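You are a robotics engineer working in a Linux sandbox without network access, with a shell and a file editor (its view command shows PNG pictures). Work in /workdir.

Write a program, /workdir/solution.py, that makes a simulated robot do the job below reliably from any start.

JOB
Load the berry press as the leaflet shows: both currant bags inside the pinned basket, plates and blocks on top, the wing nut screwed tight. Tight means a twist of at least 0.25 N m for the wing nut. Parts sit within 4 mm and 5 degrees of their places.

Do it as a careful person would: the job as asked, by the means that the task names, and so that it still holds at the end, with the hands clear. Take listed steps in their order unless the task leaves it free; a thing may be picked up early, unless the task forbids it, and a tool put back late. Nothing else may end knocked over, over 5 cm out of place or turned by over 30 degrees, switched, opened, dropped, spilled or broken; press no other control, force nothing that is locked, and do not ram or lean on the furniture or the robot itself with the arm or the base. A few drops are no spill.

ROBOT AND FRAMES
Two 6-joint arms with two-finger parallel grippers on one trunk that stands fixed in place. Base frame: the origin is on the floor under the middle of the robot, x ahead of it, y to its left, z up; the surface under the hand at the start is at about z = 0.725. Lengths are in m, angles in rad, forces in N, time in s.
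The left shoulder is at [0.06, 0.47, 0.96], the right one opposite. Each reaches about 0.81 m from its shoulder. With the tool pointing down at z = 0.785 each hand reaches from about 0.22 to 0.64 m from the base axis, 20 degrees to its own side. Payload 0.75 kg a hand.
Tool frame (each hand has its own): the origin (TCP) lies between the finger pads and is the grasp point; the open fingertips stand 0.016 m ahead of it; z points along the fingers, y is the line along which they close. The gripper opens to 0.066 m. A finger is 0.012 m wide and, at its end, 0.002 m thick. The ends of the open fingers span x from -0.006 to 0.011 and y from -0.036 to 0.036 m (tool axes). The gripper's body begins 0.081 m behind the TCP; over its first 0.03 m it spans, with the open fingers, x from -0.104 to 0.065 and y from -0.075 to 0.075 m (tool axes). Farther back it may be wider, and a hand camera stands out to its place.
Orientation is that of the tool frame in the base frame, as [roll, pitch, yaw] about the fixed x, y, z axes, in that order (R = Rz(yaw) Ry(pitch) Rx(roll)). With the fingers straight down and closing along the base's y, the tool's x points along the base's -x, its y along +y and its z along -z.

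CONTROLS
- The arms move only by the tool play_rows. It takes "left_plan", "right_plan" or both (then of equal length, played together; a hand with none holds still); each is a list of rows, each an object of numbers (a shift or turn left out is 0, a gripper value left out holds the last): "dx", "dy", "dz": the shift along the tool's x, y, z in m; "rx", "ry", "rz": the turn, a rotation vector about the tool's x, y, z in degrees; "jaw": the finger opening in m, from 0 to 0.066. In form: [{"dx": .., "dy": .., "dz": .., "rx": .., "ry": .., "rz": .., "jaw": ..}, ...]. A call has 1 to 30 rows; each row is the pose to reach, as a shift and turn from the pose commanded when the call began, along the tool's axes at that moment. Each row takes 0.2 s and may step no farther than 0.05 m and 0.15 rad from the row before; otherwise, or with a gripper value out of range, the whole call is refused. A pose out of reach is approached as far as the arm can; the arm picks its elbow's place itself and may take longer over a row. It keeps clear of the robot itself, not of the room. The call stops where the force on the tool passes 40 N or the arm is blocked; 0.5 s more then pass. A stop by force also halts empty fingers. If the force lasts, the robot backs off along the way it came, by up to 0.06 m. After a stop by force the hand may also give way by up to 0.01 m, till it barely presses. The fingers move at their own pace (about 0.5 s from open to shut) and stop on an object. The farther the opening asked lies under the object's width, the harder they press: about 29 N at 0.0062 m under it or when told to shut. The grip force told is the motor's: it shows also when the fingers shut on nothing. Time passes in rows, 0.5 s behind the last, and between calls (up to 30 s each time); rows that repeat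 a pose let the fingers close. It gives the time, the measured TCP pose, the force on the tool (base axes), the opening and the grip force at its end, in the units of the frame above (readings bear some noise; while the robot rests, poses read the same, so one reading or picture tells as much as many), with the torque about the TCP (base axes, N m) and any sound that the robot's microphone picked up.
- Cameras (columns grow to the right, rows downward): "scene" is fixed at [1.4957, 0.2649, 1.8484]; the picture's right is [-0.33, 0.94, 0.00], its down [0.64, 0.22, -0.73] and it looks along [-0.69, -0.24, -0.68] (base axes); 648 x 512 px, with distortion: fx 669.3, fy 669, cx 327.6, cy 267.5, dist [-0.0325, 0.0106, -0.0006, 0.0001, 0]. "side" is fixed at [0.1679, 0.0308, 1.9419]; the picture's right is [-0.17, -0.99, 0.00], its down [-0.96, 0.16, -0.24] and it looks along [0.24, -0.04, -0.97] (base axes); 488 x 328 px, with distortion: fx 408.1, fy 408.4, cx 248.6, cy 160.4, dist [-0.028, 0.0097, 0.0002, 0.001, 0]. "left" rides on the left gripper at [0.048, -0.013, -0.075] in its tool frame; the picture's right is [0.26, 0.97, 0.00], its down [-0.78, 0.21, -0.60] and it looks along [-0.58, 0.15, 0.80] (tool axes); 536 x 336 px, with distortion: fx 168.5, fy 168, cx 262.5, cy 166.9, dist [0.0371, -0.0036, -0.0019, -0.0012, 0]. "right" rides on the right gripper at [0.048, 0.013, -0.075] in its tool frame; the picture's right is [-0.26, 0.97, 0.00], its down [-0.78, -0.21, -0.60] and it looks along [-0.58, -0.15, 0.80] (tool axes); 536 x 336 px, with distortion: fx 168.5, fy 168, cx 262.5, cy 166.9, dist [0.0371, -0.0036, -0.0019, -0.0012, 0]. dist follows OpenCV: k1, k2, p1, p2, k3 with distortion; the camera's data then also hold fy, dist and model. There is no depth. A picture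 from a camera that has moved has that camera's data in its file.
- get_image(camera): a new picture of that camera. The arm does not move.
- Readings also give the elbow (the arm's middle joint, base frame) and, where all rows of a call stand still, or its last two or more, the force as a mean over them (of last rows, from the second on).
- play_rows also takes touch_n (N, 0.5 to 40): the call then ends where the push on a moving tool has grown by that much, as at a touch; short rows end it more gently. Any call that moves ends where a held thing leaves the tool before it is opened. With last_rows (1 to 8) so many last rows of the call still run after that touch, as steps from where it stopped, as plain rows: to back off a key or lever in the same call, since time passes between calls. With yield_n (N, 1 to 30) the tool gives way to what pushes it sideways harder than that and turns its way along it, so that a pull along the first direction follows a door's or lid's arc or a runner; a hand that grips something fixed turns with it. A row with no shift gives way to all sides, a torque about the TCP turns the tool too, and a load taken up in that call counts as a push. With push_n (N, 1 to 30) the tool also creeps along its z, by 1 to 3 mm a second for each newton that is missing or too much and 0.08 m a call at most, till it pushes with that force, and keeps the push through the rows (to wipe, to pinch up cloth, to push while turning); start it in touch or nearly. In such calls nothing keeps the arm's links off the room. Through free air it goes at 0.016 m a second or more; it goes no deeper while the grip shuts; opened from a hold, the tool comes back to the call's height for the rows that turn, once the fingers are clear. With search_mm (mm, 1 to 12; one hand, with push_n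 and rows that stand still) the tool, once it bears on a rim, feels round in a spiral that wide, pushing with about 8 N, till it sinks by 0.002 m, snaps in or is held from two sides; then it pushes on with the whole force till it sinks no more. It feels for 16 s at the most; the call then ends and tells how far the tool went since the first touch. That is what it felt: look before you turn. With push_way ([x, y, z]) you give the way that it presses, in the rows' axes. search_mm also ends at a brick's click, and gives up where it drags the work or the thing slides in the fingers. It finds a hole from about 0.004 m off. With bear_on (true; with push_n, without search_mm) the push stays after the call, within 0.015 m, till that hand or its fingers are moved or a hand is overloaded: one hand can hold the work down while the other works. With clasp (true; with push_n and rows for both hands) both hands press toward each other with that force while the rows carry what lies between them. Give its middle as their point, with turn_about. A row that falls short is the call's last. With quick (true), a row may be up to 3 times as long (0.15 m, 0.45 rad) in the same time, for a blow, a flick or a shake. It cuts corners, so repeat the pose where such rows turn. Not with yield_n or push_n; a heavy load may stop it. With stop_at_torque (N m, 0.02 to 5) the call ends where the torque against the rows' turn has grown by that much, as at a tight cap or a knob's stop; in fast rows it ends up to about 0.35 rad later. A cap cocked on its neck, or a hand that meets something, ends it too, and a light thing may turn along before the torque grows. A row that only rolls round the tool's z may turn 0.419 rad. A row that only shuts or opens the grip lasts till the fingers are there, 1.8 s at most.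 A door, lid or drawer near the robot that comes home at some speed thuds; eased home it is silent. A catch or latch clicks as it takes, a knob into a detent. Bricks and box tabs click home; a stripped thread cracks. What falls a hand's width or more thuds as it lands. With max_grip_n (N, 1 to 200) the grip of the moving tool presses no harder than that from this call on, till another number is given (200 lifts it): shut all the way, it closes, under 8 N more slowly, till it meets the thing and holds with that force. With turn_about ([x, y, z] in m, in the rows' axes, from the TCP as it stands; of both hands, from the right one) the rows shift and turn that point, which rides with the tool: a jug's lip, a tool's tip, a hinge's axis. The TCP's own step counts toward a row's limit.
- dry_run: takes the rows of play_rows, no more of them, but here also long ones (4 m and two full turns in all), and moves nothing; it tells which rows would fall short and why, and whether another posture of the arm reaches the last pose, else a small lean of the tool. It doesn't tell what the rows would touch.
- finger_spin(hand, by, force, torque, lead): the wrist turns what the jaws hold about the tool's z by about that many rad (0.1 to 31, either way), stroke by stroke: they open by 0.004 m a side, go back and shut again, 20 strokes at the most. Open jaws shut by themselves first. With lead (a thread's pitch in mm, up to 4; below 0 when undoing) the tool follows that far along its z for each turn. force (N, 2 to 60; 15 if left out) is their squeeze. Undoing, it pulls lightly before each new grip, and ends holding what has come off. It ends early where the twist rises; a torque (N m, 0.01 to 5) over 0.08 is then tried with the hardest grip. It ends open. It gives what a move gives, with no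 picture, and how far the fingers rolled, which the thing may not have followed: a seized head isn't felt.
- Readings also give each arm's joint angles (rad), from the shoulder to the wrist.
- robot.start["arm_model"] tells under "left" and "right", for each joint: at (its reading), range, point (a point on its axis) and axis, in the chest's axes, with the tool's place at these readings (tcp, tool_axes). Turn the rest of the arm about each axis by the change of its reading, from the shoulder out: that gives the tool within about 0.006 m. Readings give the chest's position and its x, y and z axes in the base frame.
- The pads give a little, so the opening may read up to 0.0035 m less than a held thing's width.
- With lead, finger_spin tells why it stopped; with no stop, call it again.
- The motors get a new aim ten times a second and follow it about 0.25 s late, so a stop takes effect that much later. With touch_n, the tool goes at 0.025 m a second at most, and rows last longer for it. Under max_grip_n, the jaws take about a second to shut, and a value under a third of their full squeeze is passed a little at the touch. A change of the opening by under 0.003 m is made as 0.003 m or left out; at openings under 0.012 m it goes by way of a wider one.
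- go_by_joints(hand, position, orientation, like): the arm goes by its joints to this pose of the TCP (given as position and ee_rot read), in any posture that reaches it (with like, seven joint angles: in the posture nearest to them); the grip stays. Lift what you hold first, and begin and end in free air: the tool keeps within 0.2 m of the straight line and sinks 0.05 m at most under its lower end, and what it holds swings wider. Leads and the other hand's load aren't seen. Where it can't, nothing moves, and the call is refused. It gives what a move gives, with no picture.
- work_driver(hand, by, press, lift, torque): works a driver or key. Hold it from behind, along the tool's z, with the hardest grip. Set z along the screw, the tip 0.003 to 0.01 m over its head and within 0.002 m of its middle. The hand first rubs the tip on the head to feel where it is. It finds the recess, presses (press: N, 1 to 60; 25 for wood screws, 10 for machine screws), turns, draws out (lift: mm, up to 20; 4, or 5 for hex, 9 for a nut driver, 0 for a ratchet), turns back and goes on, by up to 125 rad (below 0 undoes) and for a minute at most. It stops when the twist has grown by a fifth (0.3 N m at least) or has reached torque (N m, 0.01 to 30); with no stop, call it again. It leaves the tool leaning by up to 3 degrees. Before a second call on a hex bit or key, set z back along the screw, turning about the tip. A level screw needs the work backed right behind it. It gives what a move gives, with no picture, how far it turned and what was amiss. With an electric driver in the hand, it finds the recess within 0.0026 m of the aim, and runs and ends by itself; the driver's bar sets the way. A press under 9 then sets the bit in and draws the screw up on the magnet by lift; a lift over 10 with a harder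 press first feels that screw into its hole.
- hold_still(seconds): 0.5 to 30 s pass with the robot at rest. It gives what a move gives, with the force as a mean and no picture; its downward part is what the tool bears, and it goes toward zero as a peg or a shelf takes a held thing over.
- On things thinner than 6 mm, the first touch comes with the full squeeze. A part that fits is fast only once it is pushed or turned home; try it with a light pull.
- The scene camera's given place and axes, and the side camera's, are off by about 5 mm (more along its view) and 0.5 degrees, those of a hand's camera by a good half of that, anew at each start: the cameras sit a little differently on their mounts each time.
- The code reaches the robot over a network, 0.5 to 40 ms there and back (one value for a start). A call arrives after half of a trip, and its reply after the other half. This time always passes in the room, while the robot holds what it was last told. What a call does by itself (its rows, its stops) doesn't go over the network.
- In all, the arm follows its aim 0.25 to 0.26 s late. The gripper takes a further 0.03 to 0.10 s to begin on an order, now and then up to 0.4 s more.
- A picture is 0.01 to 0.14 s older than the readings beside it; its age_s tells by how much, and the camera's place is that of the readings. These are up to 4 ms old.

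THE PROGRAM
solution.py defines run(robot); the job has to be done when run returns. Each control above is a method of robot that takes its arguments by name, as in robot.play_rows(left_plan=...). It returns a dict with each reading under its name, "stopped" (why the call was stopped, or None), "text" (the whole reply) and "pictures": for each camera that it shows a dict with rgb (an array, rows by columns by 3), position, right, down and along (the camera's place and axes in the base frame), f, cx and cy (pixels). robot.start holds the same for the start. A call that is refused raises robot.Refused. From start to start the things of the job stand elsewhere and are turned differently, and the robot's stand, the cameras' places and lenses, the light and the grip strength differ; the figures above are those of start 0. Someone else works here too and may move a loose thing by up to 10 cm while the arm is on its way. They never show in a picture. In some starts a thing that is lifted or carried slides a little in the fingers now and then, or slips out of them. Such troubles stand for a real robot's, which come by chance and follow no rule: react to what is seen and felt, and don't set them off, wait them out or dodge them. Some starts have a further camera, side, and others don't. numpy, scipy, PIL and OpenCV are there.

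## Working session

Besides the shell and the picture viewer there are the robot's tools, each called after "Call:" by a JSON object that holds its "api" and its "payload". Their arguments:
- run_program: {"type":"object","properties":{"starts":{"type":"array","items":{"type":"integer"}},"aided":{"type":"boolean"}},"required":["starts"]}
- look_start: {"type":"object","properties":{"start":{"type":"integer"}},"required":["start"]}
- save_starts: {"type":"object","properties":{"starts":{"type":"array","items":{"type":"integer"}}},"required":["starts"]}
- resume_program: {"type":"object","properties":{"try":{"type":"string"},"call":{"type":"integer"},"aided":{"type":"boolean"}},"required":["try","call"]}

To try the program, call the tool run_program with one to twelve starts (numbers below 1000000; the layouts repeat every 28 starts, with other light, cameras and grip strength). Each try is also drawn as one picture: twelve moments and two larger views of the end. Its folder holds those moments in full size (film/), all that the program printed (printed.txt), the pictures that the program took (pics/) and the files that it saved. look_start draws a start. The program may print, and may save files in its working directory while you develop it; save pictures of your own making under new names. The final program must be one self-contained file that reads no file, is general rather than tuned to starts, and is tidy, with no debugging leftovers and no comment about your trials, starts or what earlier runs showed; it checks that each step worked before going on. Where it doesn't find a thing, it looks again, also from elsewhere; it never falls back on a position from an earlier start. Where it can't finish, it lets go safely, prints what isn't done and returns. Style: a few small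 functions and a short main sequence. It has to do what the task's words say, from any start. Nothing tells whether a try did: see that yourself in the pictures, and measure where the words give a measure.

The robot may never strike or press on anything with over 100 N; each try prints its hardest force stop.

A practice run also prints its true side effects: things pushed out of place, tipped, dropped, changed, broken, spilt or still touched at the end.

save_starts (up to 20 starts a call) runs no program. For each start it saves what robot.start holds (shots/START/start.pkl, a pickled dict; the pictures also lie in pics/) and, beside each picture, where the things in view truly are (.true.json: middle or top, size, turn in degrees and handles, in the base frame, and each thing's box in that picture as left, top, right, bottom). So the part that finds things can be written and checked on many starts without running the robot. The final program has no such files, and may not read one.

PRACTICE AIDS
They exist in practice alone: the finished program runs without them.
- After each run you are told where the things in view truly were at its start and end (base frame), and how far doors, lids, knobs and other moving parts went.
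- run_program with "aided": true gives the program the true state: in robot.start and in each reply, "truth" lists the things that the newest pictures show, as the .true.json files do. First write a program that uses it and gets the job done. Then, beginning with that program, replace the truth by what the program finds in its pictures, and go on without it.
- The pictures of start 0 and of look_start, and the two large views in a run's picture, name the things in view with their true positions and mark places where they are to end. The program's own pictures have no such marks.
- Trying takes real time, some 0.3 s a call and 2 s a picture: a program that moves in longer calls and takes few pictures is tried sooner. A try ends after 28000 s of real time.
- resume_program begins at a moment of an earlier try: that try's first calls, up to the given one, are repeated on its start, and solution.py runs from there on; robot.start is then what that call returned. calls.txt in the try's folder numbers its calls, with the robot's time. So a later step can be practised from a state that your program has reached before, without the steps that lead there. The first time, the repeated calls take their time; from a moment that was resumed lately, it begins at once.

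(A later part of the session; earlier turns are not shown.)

Call:
{"api": "run_program", "payload": {"starts": [144,145,146,147,148,149,150,151,152,153,154,155], "aided": true}}

```text
start 144: the program ran to its end; ended at 1196 s after 542 calls; force stops 0; side effects: none; picture: runs/024_start144/film.png
truly, at the start (base frame, m): berry press middle [0.543, -0.107, 0.812], turned -100.0 degrees; black-banded basket half middle [0.599, 0.214, 0.775], turned -11.0 degrees; green-banded basket half middle [0.384, 0.117, 0.775], turned -51.0 degrees; currant bag middle [0.684, -0.381, 0.761], turned -3.0 degrees; pressing plate middle [0.569, -0.341, 0.742], turned 105.0 degrees; pressing block middle [0.342, -0.196, 0.737], turned 115.0 degrees; locking pin middle [0.585, 0.375, 0.733], turned -66.0 degrees; currant bag middle [0.351, -0.322, 0.761], turned -92.0 degrees; pressing plate middle [0.389, -0.507, 0.742], turned -131.0 degrees; pressing block middle [0.467, -0.335, 0.737], turned 155.0 degrees; locking pin middle [0.316, 0.272, 0.733], turned 46.0 degrees; wing nut middle [0.431, 0.389, 0.745], turned 16.0 degrees; pin holder middle [0.44, 0.285, 0.742], turned 0.0 degrees
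truly, at the end (base frame, m): berry press middle [0.393, 0.006, 0.812], turned -110.0 degrees; black-banded basket half middle [0.429, -0.007, 0.809], turned -110.0 degrees; green-banded basket half middle [0.376, 0.013, 0.809], turned 70.0 degrees; currant bag middle [0.433, -0.009, 0.795], turned -109.0 degrees; pressing plate middle [0.433, -0.008, 0.848], turned -110.0 degrees; pressing block middle [0.342, -0.196, 0.737], turned 115.0 degrees; locking pin middle [0.376, -0.069, 0.848], turned 68.0 degrees; currant bag middle [0.371, 0.014, 0.795], turned 70.0 degrees; pressing plate middle [0.374, 0.016, 0.848], turned 70.0 degrees; pressing block middle [0.394, -0.015, 0.871], turned -112.0 degrees; locking pin middle [0.429, 0.076, 0.848], turned -8.0 degrees; wing nut middle [0.431, 0.389, 0.745], turned 16.0 degrees; pin holder middle [0.44, 0.285, 0.742], turned 0.0 degrees
[84] Trying again: the black is not where it was
[188] Trying again: no way to bring the block to its place
[191] Trying again: no way to bring the block to its place
[194] Trying again: no way to bring the block to its place
[197] Trying again: no way to bring the block to its place
[200] Trying again: no way to bring the block to its place
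[203] Trying again: no way to bring the block to its place
[206] Trying again: no way to bring the block to its place
[209] Not done: no way to bring the block to its place. Still to go in: block, nut. Nut tight: False.

start 145: the program ran to its end; ended at 1497 s after 646 calls; force stops 1, the hardest at 40 N; side effects: none; picture: runs/024_start145/film.png
truly, at the start (base frame, m): berry press middle [0.45, -0.1, 0.812], turned -90.0 degrees; black-banded basket half middle [0.48, 0.113, 0.775], turned 76.0 degrees; green-banded basket half middle [0.32, 0.13, 0.775], turned -45.0 degrees; currant bag middle [0.572, -0.316, 0.761], turned -89.0 degrees; pressing plate middle [0.27, -0.24, 0.742], turned -87.0 degrees; pressing block middle [0.282, -0.064, 0.737], turned 11.0 degrees; locking pin middle [0.35, 0.373, 0.733], turned 50.0 degrees; currant bag middle [0.441, -0.283, 0.761], turned 139.0 degrees; pressing plate middle [0.493, -0.44, 0.742], turned -3.0 degrees; pressing block middle [0.316, -0.447, 0.737], turned 55.0 degrees; locking pin middle [0.623, 0.38, 0.733], turned -71.0 degrees; wing nut middle [0.489, 0.28, 0.745], turned -79.0 degrees; pin holder middle [0.39, 0.285, 0.742], turned 0.0 degrees; leaflet middle [0.711, -0.019, 0.858], turned -83.0 degrees
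truly, at the end (base frame, m): berry press middle [0.433, -0.04, 0.812], turned -109.0 degrees; black-banded basket half middle [0.47, -0.051, 0.809], turned -108.0 degrees; green-banded basket half middle [0.415, -0.034, 0.809], turned 71.0 degrees; currant bag middle [0.411, -0.032, 0.795], turned 71.0 degrees; pressing plate middle [0.414, -0.032, 0.848], turned 71.0 degrees; pressing block middle [0.437, -0.062, 0.871], turned 71.0 degrees; locking pin middle [0.419, -0.116, 0.848], turned 61.0 degrees; currant bag middle [0.473, -0.052, 0.795], turned -109.0 degrees; pressing plate middle [0.473, -0.054, 0.848], turned -110.0 degrees; pressing block middle [0.449, -0.023, 0.871], turned -109.0 degrees; locking pin middle [0.467, 0.03, 0.848], turned -34.0 degrees; wing nut middle [0.442, -0.043, 0.902], turned -123.0 degrees; pin holder middle [0.39, 0.285, 0.742], turned 0.0 degrees
[27] Trying again: the right arm was stopped: stopped in row 8 (right hand): the force on the tool passed its limit at 40 N (the readings are from after the stop); the commanded pose is now the measured one

start 146: the program ran to its end; ended at 1825 s after 766 calls; force stops 0; side effects: none; picture: runs/024_start146/film.png
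truly, at the start (base frame, m): berry press middle [0.468, -0.11, 0.812], turned 93.0 degrees; black-banded basket half middle [0.566, 0.154, 0.775], turned -89.0 degrees; green-banded basket half middle [0.387, 0.097, 0.775], turned 165.0 degrees; currant bag middle [0.628, -0.295, 0.761], turned -7.0 degrees; pressing plate middle [0.651, -0.434, 0.742], turned -150.0 degrees; pressing block middle [0.339, -0.296, 0.737], turned 66.0 degrees; locking pin middle [0.343, 0.346, 0.733], turned -14.0 degrees; currant bag middle [0.52, -0.289, 0.761], turned 93.0 degrees; pressing plate middle [0.438, -0.474, 0.742], turned 98.0 degrees; pressing block middle [0.321, -0.426, 0.737], turned -1.0 degrees; locking pin middle [0.331, 0.211, 0.733], turned -86.0 degrees; wing nut middle [0.604, 0.377, 0.745], turned 59.0 degrees; pin holder middle [0.44, 0.285, 0.742], turned 0.0 degrees
truly, at the end (base frame, m): berry press middle [0.393, -0.067, 0.812], turned 87.0 degrees; black-banded basket half middle [0.355, -0.065, 0.809], turned 87.0 degrees; green-banded basket half middle [0.412, -0.067, 0.809], turned -93.0 degrees; currant bag middle [0.352, -0.065, 0.795], turned 86.0 degrees; pressing plate middle [0.416, -0.067, 0.848], turned -93.0 degrees; pressing block middle [0.385, -0.087, 0.871], turned 88.0 degrees; locking pin middle [0.388, 0.01, 0.848], turned -11.0 degrees; currant bag middle [0.415, -0.068, 0.795], turned -92.0 degrees; pressing plate middle [0.353, -0.064, 0.848], turned 87.0 degrees; pressing block middle [0.386, -0.045, 0.871], turned 86.0 degrees; locking pin middle [0.38, -0.143, 0.848], turned 53.0 degrees; wing nut middle [0.383, -0.066, 0.902], turned -109.0 degrees; pin holder middle [0.44, 0.285, 0.742], turned 0.0 degrees
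[60] Trying again: the right arm was stopped: stopped in row 5 (right hand): the held thing left the tool; the commanded pose is now the measured one
[93] Trying again: the fingers did not get round the black
[107] Trying again: the black is not where it was

start 147: the program ran to its end; ended at 944 s after 360 calls; force stops 0; side effects: none; picture: runs/024_start147/film.png
truly, at the start (base frame, m): berry press middle [0.459, -0.028, 0.812], turned -6.0 degrees; black-banded basket half middle [0.25, -0.001, 0.775], turned 103.0 degrees; green-banded basket half middle [0.302, 0.183, 0.775], turned -29.0 degrees; currant bag middle [0.545, -0.298, 0.761], turned -76.0 degrees; pressing plate middle [0.509, -0.423, 0.742], turned 36.0 degrees; pressing block middle [0.328, -0.223, 0.737], turned -40.0 degrees; locking pin middle [0.438, 0.324, 0.733], turned 11.0 degrees; currant bag middle [0.424, -0.279, 0.761], turned 67.0 degrees; pressing plate middle [0.221, -0.207, 0.742], turned 86.0 degrees; pressing block middle [0.33, -0.343, 0.737], turned 161.0 degrees; locking pin middle [0.578, 0.315, 0.733], turned -149.0 degrees; wing nut middle [0.47, 0.19, 0.745], turned -52.0 degrees; pin holder middle [0.34, 0.335, 0.742], turned 0.0 degrees
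truly, at the end (base frame, m): berry press middle [0.399, -0.001, 0.812], turned -2.0 degrees; black-banded basket half middle [0.399, 0.037, 0.809], turned -2.0 degrees; green-banded basket half middle [0.382, 0.211, 0.762], turned -98.0 degrees; currant bag middle [0.399, -0.022, 0.795], turned 179.0 degrees; pressing plate middle [0.509, -0.423, 0.742], turned 36.0 degrees; pressing block middle [0.328, -0.223, 0.737], turned -40.0 degrees; locking pin middle [0.438, 0.324, 0.733], turned 11.0 degrees; currant bag middle [0.4, 0.041, 0.795], turned 0.0 degrees; pressing plate middle [0.221, -0.207, 0.742], turned 86.0 degrees; pressing block middle [0.33, -0.343, 0.737], turned 161.0 degrees; locking pin middle [0.578, 0.315, 0.733], turned -149.0 degrees; wing nut middle [0.471, 0.191, 0.745], turned -61.0 degrees; pin holder middle [0.34, 0.335, 0.742], turned 0.0 degrees
[29] Trying again: the right arm was stopped: stopped in row 10 (right hand): the held thing left the tool; the commanded pose is now the measured one
[48] Trying again: the right arm was stopped: stopped in row 10 (right hand): the held thing left the tool; the commanded pose is now the measured one
[82] Trying again: the left arm was stopped: stopped in row 11 (left hand): the held thing left the tool; the commanded pose is now the measured one
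[150] Not done: the green is not to be found. Still to go in: green, pin, pin, plate, plate, block, block, nut. Nut tight: False.

start 148: the program ran to its end; ended at 2395 s after 1045 calls; force stops 18, the hardest at 49 N; side effects: none; picture: runs/024_start148/film.png
truly, at the start (base frame, m): berry press middle [0.516, -0.039, 0.812], turned -92.0 degrees; black-banded basket half middle [0.579, 0.175, 0.775], turned -90.0 degrees; green-banded basket half middle [0.418, 0.195, 0.775], turned -87.0 degrees; currant bag middle [0.619, -0.214, 0.761], turned -144.0 degrees; pressing plate middle [0.533, -0.441, 0.742], turned 169.0 degrees; pressing block middle [0.402, -0.216, 0.737], turned 15.0 degrees; locking pin middle [0.312, 0.369, 0.733], turned 161.0 degrees; currant bag middle [0.38, -0.4, 0.761], turned -143.0 degrees; pressing plate middle [0.494, -0.308, 0.742], turned -70.0 degrees; pressing block middle [0.341, -0.138, 0.737], turned -174.0 degrees; locking pin middle [0.635, 0.326, 0.733], turned 1.0 degrees; wing nut middle [0.662, 0.436, 0.745], turned 46.0 degrees; pin holder middle [0.44, 0.335, 0.742], turned 0.0 degrees
truly, at the end (base frame, m): berry press middle [0.389, -0.031, 0.812], turned -98.0 degrees; black-banded basket half middle [0.427, -0.037, 0.809], turned -98.0 degrees; green-banded basket half middle [0.37, -0.029, 0.809], turned 82.0 degrees; currant bag middle [0.432, -0.035, 0.795], turned -96.0 degrees; pressing plate middle [0.533, -0.441, 0.742], turned 169.0 degrees; pressing block middle [0.402, -0.216, 0.737], turned 15.0 degrees; locking pin middle [0.343, 0.431, 0.733], turned -19.0 degrees; currant bag middle [0.368, -0.024, 0.795], turned 81.0 degrees; pressing plate middle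 [0.494, -0.308, 0.742], turned -70.0 degrees; pressing block middle [0.352, -0.208, 0.737], turned 179.0 degrees; locking pin middle [0.409, 0.043, 0.848], turned -12.0 degrees; wing nut middle [0.662, 0.436, 0.745], turned 46.0 degrees; pin holder middle [0.44, 0.335, 0.742], turned 0.0 degrees
ped: stopped in row 1 (left hand): the force on the tool passed its limit at 47 N (the readings are from after the stop); the commanded pose is now the measured one
[260] Trying again: the left arm was stopped: stopped in row 1 (left hand): the force on the tool passed its limit at 40 N (the readings are from after the stop); the commanded pose is now the measured one
[260] Trying again: the left arm was stopped: stopped in row 1 (left hand): the force on the tool passed its limit at 40 N (the readings are from after the stop); the commanded pose is now the measured one
[285] Trying again: the left arm was stopped: stopped in row 1 (left hand): the force on the tool passed its limit at 40 N (the readings are from after the stop); the commanded pose is now the measured one
[303] Trying again: the left arm was stopped: stopped in row 1 (left hand): the force on the tool passed its limit at 49 N (the readings are from after the stop); the commanded pose is now the measured one
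[312] Trying again: the left arm was stopped: stopped in row 1 (left hand): the force on the tool passed its limit at 48 N (the readings are from after the stop); the commanded pose is now the measured one
[321] Trying again: the left arm was stopped: stopped in row 1 (left hand): the force on the tool passed its limit at 45 N (the readings are from after the stop); the commanded pose is now the measured one
[329] Trying again: the left arm was stopped: stopped in row 1 (left hand): the force on the tool passed its limit at 44 N (the readings are from after the stop); the commanded pose is now the measured one
[337] Trying again: the left arm was stopped: stopped in row 1 (left hand): the force on the tool passed its limit at 46 N (the readings are from after the stop); the commanded pose is now the measured one
[346] Trying again: the left arm was stopped: stopped in row 1 (left hand): the force on the tool passed its limit at 45 N (the readings are from after the stop); the commanded pose is now the measured one
[355] Trying again: the left arm was stopped: stopped in row 1 (left hand): the force on the tool passed its limit at 45 N (the readings are from after the stop); the commanded pose is now the measured one
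[364] Not done: the left arm was stopped: stopped in row 1 (left hand): the force on the tool passed its limit at 47 N (the readings are from after the stop); the commanded pose is now the measured one. Still to go in: pin, plate, plate, block, block, nut. Nut tight: False.

start 149: the program ran to its end; ended at 1436 s after 624 calls; force stops 0; side effects: none; picture: runs/024_start149/film.png
truly, at the start (base frame, m): berry press middle [0.53, -0.049, 0.812], turned -93.0 degrees; black-banded basket half middle [0.599, 0.196, 0.775], turned -72.0 degrees; green-banded basket half middle [0.428, 0.186, 0.775], turned -73.0 degrees; currant bag middle [0.621, -0.267, 0.761], turned -73.0 degrees; pressing plate middle [0.527, -0.445, 0.742], turned -94.0 degrees; pressing block middle [0.335, -0.004, 0.737], turned -86.0 degrees; locking pin middle [0.442, 0.442, 0.733], turned -49.0 degrees; currant bag middle [0.481, -0.262, 0.761], turned -56.0 degrees; pressing plate middle [0.338, -0.247, 0.742], turned 45.0 degrees; pressing block middle [0.328, -0.382, 0.737], turned -36.0 degrees; locking pin middle [0.333, 0.059, 0.733], turned -99.0 degrees; wing nut middle [0.63, 0.393, 0.745], turned -1.0 degrees; pin holder middle [0.44, 0.335, 0.742], turned 0.0 degrees
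truly, at the end (base frame, m): berry press middle [0.421, -0.025, 0.812], turned -115.0 degrees; black-banded basket half middle [0.456, -0.041, 0.809], turned -115.0 degrees; green-banded basket half middle [0.403, -0.017, 0.809], turned 66.0 degrees; currant bag middle [0.459, -0.043, 0.795], turned -116.0 degrees; pressing plate middle [0.399, -0.015, 0.848], turned 66.0 degrees; pressing block middle [0.438, -0.009, 0.871], turned 65.0 degrees; locking pin middle [0.461, 0.041, 0.848], turned -21.0 degrees; currant bag middle [0.4, -0.015, 0.795], turned 65.0 degrees; pressing plate middle [0.457, -0.042, 0.848], turned -115.0 degrees; pressing block middle [0.418, -0.047, 0.871], turned 64.0 degrees; locking pin middle [0.397, -0.099, 0.848], turned 52.0 degrees; wing nut middle [0.43, -0.03, 0.902], turned -118.0 degrees; pin holder middle [0.44, 0.335, 0.742], turned 0.0 degrees

start 150: the program ran to its end; ended at 1543 s after 652 calls; force stops 0; side effects: none; picture: runs/024_start150/film.png
truly, at the start (base frame, m): berry press middle [0.538, 0.027, 0.812], turned -171.0 degrees; black-banded basket half middle [0.336, 0.199, 0.775], turned -94.0 degrees; green-banded basket half middle [0.488, 0.223, 0.775], turned -7.0 degrees; currant bag middle [0.615, -0.177, 0.761], turned 78.0 degrees; pressing plate middle [0.633, -0.368, 0.742], turned -119.0 degrees; pressing block middle [0.349, -0.153, 0.737], turned 136.0 degrees; locking pin middle [0.572, 0.401, 0.733], turned 159.0 degrees; currant bag middle [0.508, -0.235, 0.761], turned -81.0 degrees; pressing plate middle [0.489, -0.419, 0.742], turned 69.0 degrees; pressing block middle [0.382, -0.263, 0.737], turned -1.0 degrees; locking pin middle [0.514, 0.346, 0.733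], turned 10.0 degrees; wing nut middle [0.67, 0.264, 0.745], turned 7.0 degrees; pin holder middle [0.44, 0.335, 0.742], turned 0.0 degrees
truly, at the end (base frame, m): berry press middle [0.394, 0.013, 0.812], turned -154.0 degrees; black-banded basket half middle [0.411, -0.022, 0.809], turned -154.0 degrees; green-banded basket half middle [0.386, 0.03, 0.809], turned 26.0 degrees; currant bag middle [0.385, 0.034, 0.795], turned 25.0 degrees; pressing plate middle [0.413, -0.023, 0.848], turned -154.0 degrees; pressing block middle [0.417, 0.015, 0.871], turned -153.0 degrees; locking pin middle [0.467, 0.039, 0.848], turned 30.0 degrees; currant bag middle [0.413, -0.025, 0.795], turned -153.0 degrees; pressing plate middle [0.385, 0.033, 0.848], turned 26.0 degrees; pressing block middle [0.38, -0.006, 0.871], turned -153.0 degrees; locking pin middle [0.329, -0.029, 0.848], turned 107.0 degrees; wing nut middle [0.398, 0.004, 0.902], turned -112.0 degrees; pin holder middle [0.44, 0.335, 0.742], turned 0.0 degrees
[80] Trying again: the green does not go down into its place
[103] Trying again: the left arm was stopped: stopped in row 5 (left hand): the held thing left the tool; the commanded pose is now the measured one

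start 151: the program ran to its end; ended at 1589 s after 681 calls; force stops 0; side effects: none; picture: runs/024_start151/film.png
truly, at the start (base frame, m): berry press middle [0.538, -0.006, 0.812], turned -174.0 degrees; black-banded basket half middle [0.632, 0.252, 0.775], turned -87.0 degrees; green-banded basket half middle [0.375, 0.173, 0.775], turned 3.0 degrees; currant bag middle [0.597, -0.231, 0.761], turned 27.0 degrees; pressing plate middle [0.616, -0.416, 0.742], turned -131.0 degrees; pressing block middle [0.351, 0.037, 0.737], turned 57.0 degrees; locking pin middle [0.341, 0.429, 0.733], turned 9.0 degrees; currant bag middle [0.365, -0.337, 0.761], turned 1.0 degrees; pressing plate middle [0.383, -0.227, 0.742], turned -97.0 degrees; pressing block middle [0.481, -0.347, 0.737], turned 171.0 degrees; locking pin middle [0.532, 0.262, 0.733], turned -118.0 degrees; wing nut middle [0.35, 0.28, 0.745], turned 99.0 degrees; pin holder middle [0.44, 0.385, 0.742], turned 0.0 degrees
truly, at the end (base frame, m): berry press middle [0.396, 0.0, 0.812], turned 157.0 degrees; black-banded basket half middle [0.382, -0.034, 0.81], turned 157.0 degrees; green-banded basket half middle [0.404, 0.019, 0.809], turned -23.0 degrees; currant bag middle [0.404, 0.023, 0.795], turned -24.0 degrees; pressing plate middle [0.38, -0.037, 0.848], turned 154.0 degrees; pressing block middle [0.411, -0.015, 0.871], turned 159.0 degrees; locking pin middle [0.322, 0.023, 0.848], turned 62.0 degrees; currant bag middle [0.38, -0.037, 0.795], turned 157.0 degrees; pressing plate middle [0.403, 0.022, 0.848], turned -23.0 degrees; pressing block middle [0.374, 0.002, 0.871], turned 158.0 degrees; locking pin middle [0.464, -0.037, 0.848], turned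 -40.0 degrees; wing nut middle [0.392, -0.008, 0.902], turned 134.0 degrees; pin holder middle [0.44, 0.385, 0.742], turned 0.0 degrees
[100] Trying again: the pin is not where it was

start 152: the program ran to its end; ended at 1440 s after 632 calls; force stops 0; side effects: none; picture: runs/024_start152/film.png
truly, at the start (base frame, m): berry press middle [0.488, -0.038, 0.812], turned -89.0 degrees; black-banded basket half middle [0.549, 0.217, 0.775], turned -92.0 degrees; green-banded basket half middle [0.438, 0.182, 0.775], turned -95.0 degrees; currant bag middle [0.584, -0.272, 0.761], turned -80.0 degrees; pressing plate middle [0.626, -0.45, 0.742], turned -94.0 degrees; pressing block middle [0.388, -0.41, 0.737], turned -46.0 degrees; locking pin middle [0.309, 0.315, 0.733], turned -84.0 degrees; currant bag middle [0.477, -0.225, 0.761], turned -31.0 degrees; pressing plate middle [0.479, -0.371, 0.742], turned 89.0 degrees; pressing block middle [0.361, -0.21, 0.737], turned -170.0 degrees; locking pin middle [0.324, 0.151, 0.733], turned -11.0 degrees; wing nut middle [0.69, 0.302, 0.745], turned -148.0 degrees; pin holder middle [0.44, 0.335, 0.742], turned 0.0 degrees
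truly, at the end (base frame, m): berry press middle [0.386, -0.025, 0.812], turned -104.0 degrees; black-banded basket half middle [0.423, -0.035, 0.809], turned -104.0 degrees; green-banded basket half middle [0.367, -0.022, 0.809], turned 76.0 degrees; currant bag middle [0.427, -0.034, 0.795], turned -104.0 degrees; pressing plate middle [0.426, -0.035, 0.848], turned -104.0 degrees; pressing block middle [0.399, -0.007, 0.871], turned 76.0 degrees; locking pin middle [0.377, -0.103, 0.848], turned 40.0 degrees; currant bag middle [0.364, -0.019, 0.795], turned 75.0 degrees; pressing plate middle [0.366, -0.02, 0.848], turned 76.0 degrees; pressing block middle [0.393, -0.047, 0.871], turned 76.0 degrees; locking pin middle [0.413, 0.046, 0.848], turned -16.0 degrees; wing nut middle [0.395, -0.028, 0.902], turned 60.0 degrees; pin holder middle [0.44, 0.335, 0.742], turned 0.0 degrees

start 153: the program ran to its end; ended at 1380 s after 602 calls; force stops 2, the hardest at 48 N; side effects: none; picture: runs/024_start153/film.png
truly, at the start (base frame, m): berry press middle [0.448, -0.031, 0.812], turned -91.0 degrees; black-banded basket half middle [0.529, 0.175, 0.775], turned -90.0 degrees; green-banded basket half middle [0.347, 0.167, 0.775], turned 31.0 degrees; currant bag middle [0.537, -0.21, 0.761], turned -79.0 degrees; pressing plate middle [0.588, -0.402, 0.742], turned 58.0 degrees; pressing block middle [0.301, -0.209, 0.737], turned -114.0 degrees; locking pin middle [0.258, 0.371, 0.733], turned -176.0 degrees; currant bag middle [0.404, -0.279, 0.761], turned -66.0 degrees; pressing plate middle [0.413, -0.515, 0.742], turned 112.0 degrees; pressing block middle [0.283, -0.367, 0.737], turned -102.0 degrees; locking pin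 middle [0.57, 0.307, 0.733], turned 5.0 degrees; wing nut middle [0.653, 0.312, 0.745], turned 157.0 degrees; pin holder middle [0.39, 0.335, 0.742], turned 0.0 degrees
truly, at the end (base frame, m): berry press middle [0.393, 0.008, 0.812], turned -87.0 degrees; black-banded basket half middle [0.43, 0.011, 0.809], turned -87.0 degrees; green-banded basket half middle [0.374, 0.008, 0.809], turned 93.0 degrees; currant bag middle [0.372, 0.006, 0.795], turned 93.0 degrees; pressing plate middle [0.372, 0.009, 0.848], turned 93.0 degrees; pressing block middle [0.405, -0.011, 0.871], turned -87.0 degrees; locking pin middle [0.406, -0.067, 0.848], turned 60.0 degrees; currant bag middle [0.434, 0.012, 0.795], turned -87.0 degrees; pressing plate middle [0.434, 0.01, 0.848], turned -87.0 degrees; pressing block middle [0.401, 0.03, 0.871], turned 93.0 degrees; locking pin middle [0.398, 0.087, 0.848], turned -6.0 degrees; wing nut middle [0.402, 0.008, 0.902], turned 77.0 degrees; pin holder middle [0.39, 0.335, 0.742], turned 0.0 degrees
[99] Trying again: the left arm was stopped: stopped in row 1 (left hand): the force on the tool passed its limit at 48 N (the readings are from after the stop); the commanded pose is now the measured one
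[104] Trying again: the left arm was stopped: stopped in row 1 (left hand): the force on the tool passed its limit at 40 N (the readings are from after the stop); the commanded pose is now the measured one

start 154: the program ran to its end; ended at 1704 s after 740 calls; force stops 0; side effects: none; picture: runs/024_start154/film.png
truly, at the start (base frame, m): berry press middle [0.562, 0.017, 0.812], turned -90.0 degrees; black-banded basket half middle [0.586, 0.233, 0.775], turned 159.0 degrees; green-banded basket half middle [0.38, 0.243, 0.775], turned 47.0 degrees; currant bag middle [0.573, -0.212, 0.761], turned -72.0 degrees; pressing plate middle [0.411, -0.372, 0.742], turned -74.0 degrees; pressing block middle [0.371, -0.042, 0.737], turned -76.0 degrees; locking pin middle [0.608, 0.419, 0.733], turned 64.0 degrees; currant bag middle [0.716, -0.399, 0.761], turned 48.0 degrees; pressing plate middle [0.578, -0.395, 0.742], turned -60.0 degrees; pressing block middle [0.467, -0.199, 0.737], turned 147.0 degrees; locking pin middle [0.595, 0.369, 0.733], turned 85.0 degrees; wing nut middle [0.37, 0.427, 0.745], turned 64.0 degrees; pin holder middle [0.49, 0.385, 0.742], turned 0.0 degrees
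truly, at the end (base frame, m): berry press middle [0.398, 0.005, 0.812], turned -87.0 degrees; black-banded basket half middle [0.436, 0.007, 0.809], turned -86.0 degrees; green-banded basket half middle [0.379, 0.003, 0.809], turned 93.0 degrees; currant bag middle [0.441, 0.008, 0.795], turned -84.0 degrees; pressing plate middle [0.376, 0.004, 0.848], turned 92.0 degrees; pressing block middle [0.408, -0.014, 0.871], turned -85.0 degrees; locking pin middle [0.412, -0.071, 0.848], turned 89.0 degrees; currant bag middle [0.377, 0.003, 0.795], turned 94.0 degrees; pressing plate middle [0.438, 0.009, 0.848], turned -87.0 degrees; pressing block middle [0.406, 0.026, 0.871], turned 95.0 degrees; locking pin middle [0.402, 0.082, 0.848], turned 10.0 degrees; wing nut middle [0.407, 0.005, 0.902], turned -5.0 degrees; pin holder middle [0.49, 0.385, 0.742], turned 0.0 degrees
[73] The bag sits badly and is taken again.
[171] Trying again: the plate is not where it was

start 155: the program ran to its end; ended at 1485 s after 646 calls; force stops 0; side effects: none; picture: runs/024_start155/film.png
truly, at the start (base frame, m): berry press middle [0.58, -0.087, 0.812], turned 10.0 degrees; black-banded basket half middle [0.683, 0.161, 0.775], turned -5.0 degrees; green-banded basket half middle [0.476, 0.146, 0.775], turned 60.0 degrees; currant bag middle [0.593, -0.318, 0.761], turned -121.0 degrees; pressing plate middle [0.447, -0.489, 0.742], turned -57.0 degrees; pressing block middle [0.414, -0.308, 0.737], turned -14.0 degrees; locking pin middle [0.588, 0.387, 0.733], turned -111.0 degrees; currant bag middle [0.5, -0.293, 0.761], turned -96.0 degrees; pressing plate middle [0.726, -0.448, 0.742], turned -80.0 degrees; pressing block middle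 [0.638, -0.502, 0.737], turned 145.0 degrees; locking pin middle [0.434, 0.28, 0.733], turned 49.0 degrees; wing nut middle [0.682, 0.289, 0.745], turned -90.0 degrees
truly, at the end (base frame, m): berry press middle [0.452, -0.072, 0.812], turned -2.0 degrees; black-banded basket half middle [0.454, -0.033, 0.809], turned -2.0 degrees; green-banded basket half middle [0.452, -0.09, 0.809], turned 178.0 degrees; currant bag middle [0.451, -0.094, 0.795], turned 179.0 degrees; pressing plate middle [0.453, -0.093, 0.848], turned 178.0 degrees; pressing block middle [0.475, -0.06, 0.871], turned 179.0 degrees; locking pin middle [0.376, -0.059, 0.848], turned 100.0 degrees; currant bag middle [0.452, -0.03, 0.795], turned -1.0 degrees; pressing plate middle [0.455, -0.029, 0.848], turned -1.0 degrees; pressing block middle [0.433, -0.062, 0.871], turned 180.0 degrees; locking pin middle [0.53, -0.064, 0.848], turned 4.0 degrees; wing nut middle [0.452, -0.062, 0.902], turned -111.0 degrees; pin holder middle [0.542, 0.286, 0.742], turned 0.0 degrees
[83] Trying again: the fingers did not get round the pin
```

```bash
cd /workdir; cp -r src /tmp/src_024; grep -n "STOP\|>> take\|PRINT" runs/024_start148/log.txt | cut -c1-190 | head -70
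```

```text
20:>> take c35 block right cost 0.2 seat None contact [ 0.  0. 17.] toolz [0.0, 0.0, -1.0] spare 0.016 rough False
33:>> take c52 press right cost 0.0 seat None contact [-79.39  57.46  43.  ] toolz [0.1, 0.14, -0.98] spare 0.016 rough False
52:>> take c86 bag right cost 1.4 seat (1, 0) contact [-18.    29.53  58.  ] toolz [0.42, 0.03, -0.91] spare 0.016 rough False
70:>> take c115 bag right cost 1.7 seat (0, 0) contact [18.   29.53 58.  ] toolz [-0.34, 0.03, -0.94] spare 0.016 rough False
98:PRINT The bag sits badly and is taken again.
99:>> take c164 bag right cost 1.6 seat (0, 0) contact [18.   29.53 58.  ] toolz [-0.5, 0.04, -0.87] spare 0.016 rough False
120:>> take c198 black left cost 0.5 seat (0, 0) contact [-15.99  58.87  86.  ] toolz [0.33, 0.09, -0.94] spare 0.016 rough False
142:>> take c235 green left cost 0.0 seat (1, 0) contact [ 0. 61. 86.] toolz [0.0, 0.0, -1.0] spare 0.016 rough False
162:>> take c268 pin left cost 1.3 seat (1, 280) contact [ 0.  0. 52.] toolz [-0.0, -0.8, -0.6] spare 0.016 rough False
164:PRINT Trying again: the pin is not where it was
174:>> take c284 pin left cost 2.2 seat (1, 260) contact [ 0.  0. 52.] toolz [-0.0, -0.91, -0.42] spare 0.016 rough False
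177:STOP play_rows stopped in row 1 (left hand): the force on the tool passed its limit at 40 N (the readings are from after the stop); the commanded pose is now the measured one
178:PRINT Trying again: the left arm was stopped: stopped in row 1 (left hand): the force on the tool passed its limit at 40 N (the readings are from after the stop); the commanded pose is n
187:>> take c303 pin left cost 3.0 seat None contact [ 0.  0. 51.] toolz [0.1, -0.99, -0.0] spare 0.016 rough True
202:>> take c324 pin left cost 1.3 seat (1, 280) contact [ 0.  0. 52.] toolz [-0.0, -0.8, -0.6] spare 0.016 rough False
224:>> take c361 pin left cost 3.2 seat (0, 160) contact [ 0.  0. 52.] toolz [-0.0, -0.8, -0.6] spare 0.016 rough False
227:STOP play_rows stopped in row 1 (left hand): the force on the tool passed its limit at 40 N (the readings are from after the stop); the commanded pose is now the measured one
228:PRINT Trying again: the left arm was stopped: stopped in row 1 (left hand): the force on the tool passed its limit at 40 N (the readings are from after the stop); the commanded pose is n
237:>> take c382 pin left cost 3.2 seat None contact [ 0.  0. 51.] toolz [0.1, -0.98, -0.17] spare 0.016 rough True
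252:>> take c409 pin left cost 3.2 seat None contact [ 0.  0. 51.] toolz [-0.0, -0.98, -0.17] spare 0.016 rough True
267:>> take c436 pin left cost 3.1 seat None contact [ 0.  0. 51.] toolz [-0.0, -0.98, -0.17] spare 0.016 rough True
283:>> take c465 pin left cost 3.1 seat None contact [ 0.  0. 51.] toolz [-0.0, -0.98, -0.17] spare 0.016 rough True
286:STOP play_rows stopped in row 1 (left hand): the force on the tool passed its limit at 40 N (the readings are from after the stop); the commanded pose is now the measured one
287:PRINT Trying again: the left arm was stopped: stopped in row 1 (left hand): the force on the tool passed its limit at 40 N (the readings are from after the stop); the commanded pose is n
296:>> take c486 pin left cost 3.8 seat None contact [ 0.  0. 51.] toolz [0.1, -0.98, 0.17] spare 0.016 rough True
304:STOP play_rows stopped in row 1 (left hand): the force on the tool passed its limit at 48 N (the readings are from after the stop); the commanded pose is now the measured one
305:PRINT Trying again: the left arm was stopped: stopped in row 1 (left hand): the force on the tool passed its limit at 48 N (the readings are from after the stop); the commanded pose is n
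314:>> take c513 pin left cost 3.7 seat None contact [ 0.  0. 51.] toolz [-0.0, -0.94, 0.34] spare 0.016 rough True
329:>> take c540 pin left cost 3.7 seat None contact [ 0.  0. 51.] toolz [-0.0, -0.94, 0.34] spare 0.016 rough True
332:STOP play_rows stopped in row 1 (left hand): the force on the tool passed its limit at 40 N (the readings are from after the stop); the commanded pose is now the measured one
333:PRINT Trying again: the left arm was stopped: stopped in row 1 (left hand): the force on the tool passed its limit at 40 N (the readings are from after the stop); the commanded pose is n
342:>> take c561 pin left cost 3.8 seat None contact [ 0.  0. 51.] toolz [-0.0, -0.94, 0.34] spare 0.016 rough True
358:>> take c588 pin left cost 3.8 seat None contact [ 0.  0. 51.] toolz [-0.0, -0.94, 0.34] spare 0.016 rough True
361:STOP play_rows stopped in row 1 (left hand): the force on the tool passed its limit at 40 N (the readings are from after the stop); the commanded pose is now the measured one
362:PRINT Trying again: the left arm was stopped: stopped in row 1 (left hand): the force on the tool passed its limit at 40 N (the readings are from after the stop); the commanded pose is n
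371:>> take c607 pin left cost 4.1 seat None contact [ 0.  0. 22.] toolz [-0.0, -0.97, 0.26] spare 0.016 rough True
379:STOP play_rows stopped in row 1 (left hand): the force on the tool passed its limit at 47 N (the readings are from after the stop); the commanded pose is now the measured one
380:PRINT Trying again: the left arm was stopped: stopped in row 1 (left hand): the force on the tool passed its limit at 47 N (the readings are from after the stop); the commanded pose is n
389:>> take c633 pin left cost 3.8 seat None contact [ 0.  0. 22.] toolz [-0.0, -0.97, 0.26] spare 0.016 rough True
404:>> take c658 pin left cost 3.7 seat None contact [ 0.  0. 22.] toolz [-0.0, -0.97, 0.26] spare 0.016 rough True
419:>> take c683 pin left cost 3.7 seat None contact [ 0.  0. 22.] toolz [-0.0, -0.97, 0.26] spare 0.016 rough True
434:>> take c708 pin left cost 3.7 seat None contact [ 0.  0. 22.] toolz [-0.0, -0.97, 0.26] spare 0.016 rough True
437:STOP play_rows stopped in row 1 (left hand): the force on the tool passed its limit at 40 N (the readings are from after the stop); the commanded pose is now the measured one
438:PRINT Trying again: the left arm was stopped: stopped in row 1 (left hand): the force on the tool passed its limit at 40 N (the readings are from after the stop); the commanded pose is n
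441:STOP play_rows stopped in row 1 (left hand): the force on the tool passed its limit at 40 N (the readings are from after the stop); the commanded pose is now the measured one
442:PRINT Trying again: the left arm was stopped: stopped in row 1 (left hand): the force on the tool passed its limit at 40 N (the readings are from after the stop); the commanded pose is n
451:>> take c729 pin left cost 3.7 seat None contact [ 0.  0. 22.] toolz [-0.0, -0.97, 0.26] spare 0.016 rough True
467:>> take c758 pin left cost 3.7 seat None contact [ 0.  0. 22.] toolz [-0.0, -0.97, 0.26] spare 0.016 rough True
483:>> take c787 pin left cost 3.7 seat None contact [ 0.  0. 22.] toolz [-0.0, -0.97, 0.26] spare 0.016 rough True
486:STOP play_rows stopped in row 1 (left hand): the force on the tool passed its limit at 40 N (the readings are from after the stop); the commanded pose is now the measured one
487:PRINT Trying again: the left arm was stopped: stopped in row 1 (left hand): the force on the tool passed its limit at 40 N (the readings are from after the stop); the commanded pose is n
496:>> take c808 pin left cost 3.8 seat None contact [ 0.  0. 51.] toolz [0.1, -0.99, -0.0] spare 0.016 rough True
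512:>> take c835 pin left cost 3.7 seat None contact [ 0.  0. 51.] toolz [0.1, -0.99, -0.0] spare 0.016 rough True
520:STOP play_rows stopped in row 1 (left hand): the force on the tool passed its limit at 49 N (the readings are from after the stop); the commanded pose is now the measured one
521:PRINT Trying again: the left arm was stopped: stopped in row 1 (left hand): the force on the tool passed its limit at 49 N (the readings are from after the stop); the commanded pose is n
530:>> take c861 pin left cost 3.7 seat None contact [ 0.  0. 51.] toolz [0.1, -0.99, -0.0] spare 0.016 rough True
539:STOP play_rows stopped in row 1 (left hand): the force on the tool passed its limit at 48 N (the readings are from after the stop); the commanded pose is now the measured one
540:PRINT Trying again: the left arm was stopped: stopped in row 1 (left hand): the force on the tool passed its limit at 48 N (the readings are from after the stop); the commanded pose is n
549:>> take c889 pin left cost 3.7 seat None contact [ 0.  0. 51.] toolz [0.1, -0.99, -0.0] spare 0.016 rough True
558:STOP play_rows stopped in row 1 (left hand): the force on the tool passed its limit at 45 N (the readings are from after the stop); the commanded pose is now the measured one
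559:PRINT Trying again: the left arm was stopped: stopped in row 1 (left hand): the force on the tool passed its limit at 45 N (the readings are from after the stop); the commanded pose is n
568:>> take c917 pin left cost 3.7 seat None contact [ 0.  0. 51.] toolz [0.1, -0.99, -0.0] spare 0.016 rough True
576:STOP play_rows stopped in row 1 (left hand): the force on the tool passed its limit at 44 N (the readings are from after the stop); the commanded pose is now the measured one
577:PRINT Trying again: the left arm was stopped: stopped in row 1 (left hand): the force on the tool passed its limit at 44 N (the readings are from after the stop); the commanded pose is n
586:>> take c943 pin left cost 3.7 seat None contact [ 0.  0. 51.] toolz [0.1, -0.99, -0.0] spare 0.016 rough True
594:STOP play_rows stopped in row 1 (left hand): the force on the tool passed its limit at 46 N (the readings are from after the stop); the commanded pose is now the measured one
595:PRINT Trying again: the left arm was stopped: stopped in row 1 (left hand): the force on the tool passed its limit at 46 N (the readings are from after the stop); the commanded pose is n
604:>> take c969 pin left cost 3.7 seat None contact [ 0.  0. 51.] toolz [0.1, -0.99, -0.0] spare 0.016 rough True
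613:STOP play_rows stopped in row 1 (left hand): the force on the tool passed its limit at 45 N (the readings are from after the stop); the commanded pose is now the measured one
614:PRINT Trying again: the left arm was stopped: stopped in row 1 (left hand): the force on the tool passed its limit at 45 N (the readings are from after the stop); the commanded pose is n
```

```bash
cd /workdir && ./lg 024_start153 92 112 | cut -c1-220; ./lg 024_start145 22 30 | cut -c1-220
```

```text
 92 l [408 39 247] w65.5
 seat pin 1 .53 est(-78.4 -0.9 92.3 0.1 -0.7 80.2) true(-78.6 -0.4 92.5 0.0 0.0 81.0) tilt 0
 93 l [622 316 215] w65.5
 94 l [260 388 171] w65.5
>> take c226 pin left cost 4.3 seat None contact [ 0. 0. 51.] toolz [0.21, -0.98, -0.0] spare 0.016 rough True
 95 l [253 386 70] w31.5
 96 l [256 386 38] w31.5
 97 l [259 386 48] w14.3 *pin:.50 hand (0.8 -0.9 0.6 0.4 0.4 1.1)
>> lower c234 
 98 l [291 356 48] w14.3 *pin:.57 hand (0.8 -0.9 0.6 0.4 0.4 1.1) goal (-0.0 0.6 29.4 -0.4 -0.0 -0.4)
 99 l [292 356 18] w14.3 *pin:.55 hand (0.8 -0.9 0.6 0.4 0.4 1.1) goal (0.8 0.4 -1.0 -0.3 -0.4 -0.4)
>> let_go c238 
STOP play_rows stopped in row 1 (left hand): the force on the tool passed its limit at 48 N (the readings are from after the stop); the commanded pose is now the measured
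PRINT Trying again: the left arm was stopped: stopped in row 1 (left hand): the force on the tool passed its limit at 48 N (the readings are from after the stop); the com
>> recover c240 
>> let_go c240 
>> install c242 
>> correction c242 
100 l [392 19 248] w66.1
101 l [409 40 245] w66.1
 seat pin 1 .56 est(-78.6 -0.8 92.4 0.3 -0.8 80.2) true(-78.6 -0.4 92.5 0.0 0.0 81.0) tilt 0
102 l [301 361 169] w66.1
>> take c249 pin left cost 1.5 seat (0, 160) contact [ 0. 0. 52.] toolz [-0.0, -0.8, -0.6] spare 0.016 rough False
103 l [296 372 65] w31.8
104 l [297 370 33] w31.8
STOP play_rows stopped in row 1 (left hand): the force on the tool passed its limit at 40 N (the readings are from after the stop); the commanded pose is now the measured
PRINT Trying again: the left arm was stopped: stopped in row 1 (left hand): the force on the tool passed its limit at 40 N (the readings are from after the stop); the com
>> recover c256 
>> let_go c256 
>> install c258 
>> correction c258 
105 l [390 17 248] w65.8
106 l [408 40 245] w65.8
 seat pin 1 .55 est(-78.6 -0.3 92.5 0.4 -1.1 80.2) true(-78.6 -0.4 92.5 0.0 0.0 81.0) tilt 0
107 l [300 361 170] w65.8
>> take c266 pin left cost 2.5 seat (0, 160) contact [ 0. 0. 52.] toolz [-0.0, -0.91, -0.42] spare 0.016 rough False
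108 l [295 370 68] w31.8
109 l [295 369 35] w31.8
110 l [294 369 45] w14.3 *pin:.48 hand (-0.1 -0.6 -0.5 0.1 -0.3 -0.7)
>> gauge_pin c274 
111 l [396 -64 267] w14.3 *pin:.45 hand (-0.1 -0.6 -0.5 0.1 -0.3 -0.7)
112 l [395 -64 242] w14.3 *pin:.39 hand (-0.1 -0.6 -0.5 0.1 -0.3 -0.7)
 22 l [551 135 148] w30.2
>> install c52 
>> fetch_press c52 
 23 r [ 427 -103 282] w66.1
>> drag c55 (array([430., -40.]), array([ 458.81, -102.48]))
>> take c55 press right cost 0.0 seat None contact [ 7.91 97.68 43. ] toolz [0.17, -0.01, -0.98] spare 0.016 rough False
 24 r [413 -17 102] w19.9 
 25 r [412 -17 70] w19.9 
 26 r [417 -11 50] w4.2 
 27 r [422 1 50] w4.2 
STOP play_rows stopped in row 8 (right hand): the force on the tool passed its limit at 40 N (the readings are from after the stop); the commanded pose is now the measure
PRINT Trying again: the right arm was stopped: stopped in row 8 (right hand): the force on the tool passed its limit at 40 N (the readings are from after the stop); the c
>> recover c68 
>> let_go c68 
>> install c70 
>> fetch_press c70 
 28 r [429 -94 280] w66.1
>> drag c73 (array([430., -40.]), array([456.69, -84.15]))
>> take c73 press right cost 0.0 seat None contact [-17.38 96.45 43. ] toolz [0.17, 0.03, -0.98] spare 0.016 rough False
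 29 r [407 3 106] w20.2 
 30 r [408 2 72] w20.2 
```

```bash
cd /workdir && ls runs/024_start148 | head; sed -n 286,296p runs/024_start148/calls.txt | cut -c1-400; ./lg 024_start148 94 125 | cut -c1-200; grep -c "force on the tool" runs/02[123]*/log.txt | grep -v ":0"
```

```text
calls.txt
dbg
film
film.png
log.txt
pics
printed.txt
solution.py
state_1015.pkl
state_108.pkl
286 590.4 s get_image
287 592.3 s play_rows
288 592.3 s get_image
289 593.8 s play_rows
290 594.5 s play_rows
291 595.2 s go_by_joints
292 596.6 s play_rows
293 598.3 s play_rows
294 603.6 s play_rows
295 610.5 s play_rows
296 611.6 s play_rows
 94 l [461 -18 146] w8.4 *bla:.50 hand (-0.7 0.8 -1.1 -0.7 0.1 0.7) goal (3.5 -0.2 17.0 -0.2 -0.3 -0.3)
 95 l [461 -19 131] w8.4 *bla:.45 hand (-0.7 0.8 -1.1 -0.7 0.1 0.7) goal (3.2 -1.6 2.0 -0.4 -0.4 -0.6)
 96 l [459 -17 128] w8.4 *bla:.48 hand (-0.7 0.8 -1.1 -0.7 0.1 0.7) goal (1.4 -0.2 -0.2 -0.2 -0.4 -0.1)
>> let_go c225 
 97 l [457 -16 176] w30.4
>> install c228 
>> correction c228 
 98 l [374 -8 248] w66.1
 99 l [382 -1 247] w66.1
 seat black 0 .18 est(-0.3 0.8 32.7 0.5 0.1 0.4) true(-0.3 1.8 34.5 0.0 0.0 0.0) tilt 0
100 l [435 195 264] w66.1
>> take c235 green left cost 0.0 seat (1, 0) contact [ 0. 61. 86.] toolz [0.0, 0.0, -1.0] spare 0.016 rough False
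101 l [450 194 149] w23.6
102 l [451 194 117] w23.6
103 l [450 195 122] w8.4 *gre:.57 hand (0.0 0.5 -1.1 -0.1 -0.1 0.0)
>> lower c243 
104 l [336 -18 237] w8.4 *gre:.60 hand (0.0 0.5 -1.1 -0.1 -0.1 0.0) goal (-2.0 2.4 108.4 -0.1 -0.3 0.4)
105 l [339 -17 211] w8.4 *gre:.59 hand (0.0 0.5 -1.1 -0.1 -0.1 0.0) goal (-0.6 2.4 81.4 0.0 0.0 -0.1)
106 l [340 -18 188] w8.4 *gre:.55 hand (0.0 0.5 -1.1 -0.1 -0.1 0.0) goal (0.5 2.1 58.0 0.1 0.2 0.1)
107 l [339 -18 168] w8.4 *gre:.54 hand (0.0 0.5 -1.1 -0.1 -0.1 0.0) goal (0.1 2.2 38.7 0.1 0.0 0.3)
108 l [338 -18 143] w8.4 *gre:.57 hand (0.0 0.5 -1.1 -0.1 -0.1 0.0) goal (-1.3 2.3 13.8 0.2 0.1 0.1)
109 l [338 -20 130] w8.4 *gre:.56 hand (0.0 0.5 -1.1 -0.1 -0.1 0.0) goal (-1.2 -0.0 0.8 -0.1 -0.1 0.0)
110 l [339 -21 130] w8.4 *gre:.55 hand (0.0 0.5 -1.1 -0.1 -0.1 0.0) goal (-0.2 -0.8 0.6 -0.2 0.0 0.2)
>> let_go c258 
111 l [340 -20 176] w30.4
>> install c261 
>> correction c261 
112 l [372 -7 247] w66.1
113 l [382 -1 246] w66.1
 seat green 1 .19 est(-0.1 -0.4 33.2 0.1 0.0 -179.6) true(0.7 -1.6 34.5 0.0 0.0 180.0) tilt 0
114 l [326 390 170] w66.1
>> take c268 pin left cost 1.3 seat (1, 280) contact [ 0. 0. 52.] toolz [-0.0, -0.8, -0.6] spare 0.016 rough False
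115 l [320 398 66] w31.9 
PRINT Trying again: the pin is not where it was
>> recover c270 
>> let_go c270 
>> install c272 
>> correction c272 
116 r [409 -62 249] w65.7
117 r [386 -42 249] w65.7
 seat green 1 .19 est(0.2 0.3 33.5 -0.0 0.0 -179.6) true(0.7 -1.6 34.5 0.0 0.0 180.0) tilt 0
118 l [326 388 209] w66.1
119 l [327 463 170] w66.1
>> take c284 pin left cost 2.2 seat (1, 260) contact [ 0. 0. 52.] toolz [-0.0, -0.91, -0.42] spare 0.016 rough False
120 l [319 473 68] w31.9
121 l [320 474 35] w31.9
STOP play_rows stopped in row 1 (left hand): the force on the tool passed its limit at 40 N (the readings are from after the stop); the commanded pose is now the measured
PRINT Trying again: the left arm was stopped: stopped in row 1 (left hand): the force on the tool passed its limit at 40 N (the readings are from after the stop); the com
>> recover c291 
>> let_go c291 
>> install c293 
>> correction c293 
122 r [411 -61 246] w65.7
123 r [386 -42 245] w65.7
 seat green 1 .27 est(0.3 0.5 33.9 0.0 0.2 -179.6) true(0.7 -1.6 34.5 0.0 0.0 180.0) tilt 0
124 l [617 310 164] w66.1
>> take c303 pin left cost 3.0 seat None contact [ 0. 0. 51.] toolz [0.1, -0.99, -0.0] spare 0.016 rough True
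125 l [635 312 66] w31.9
```

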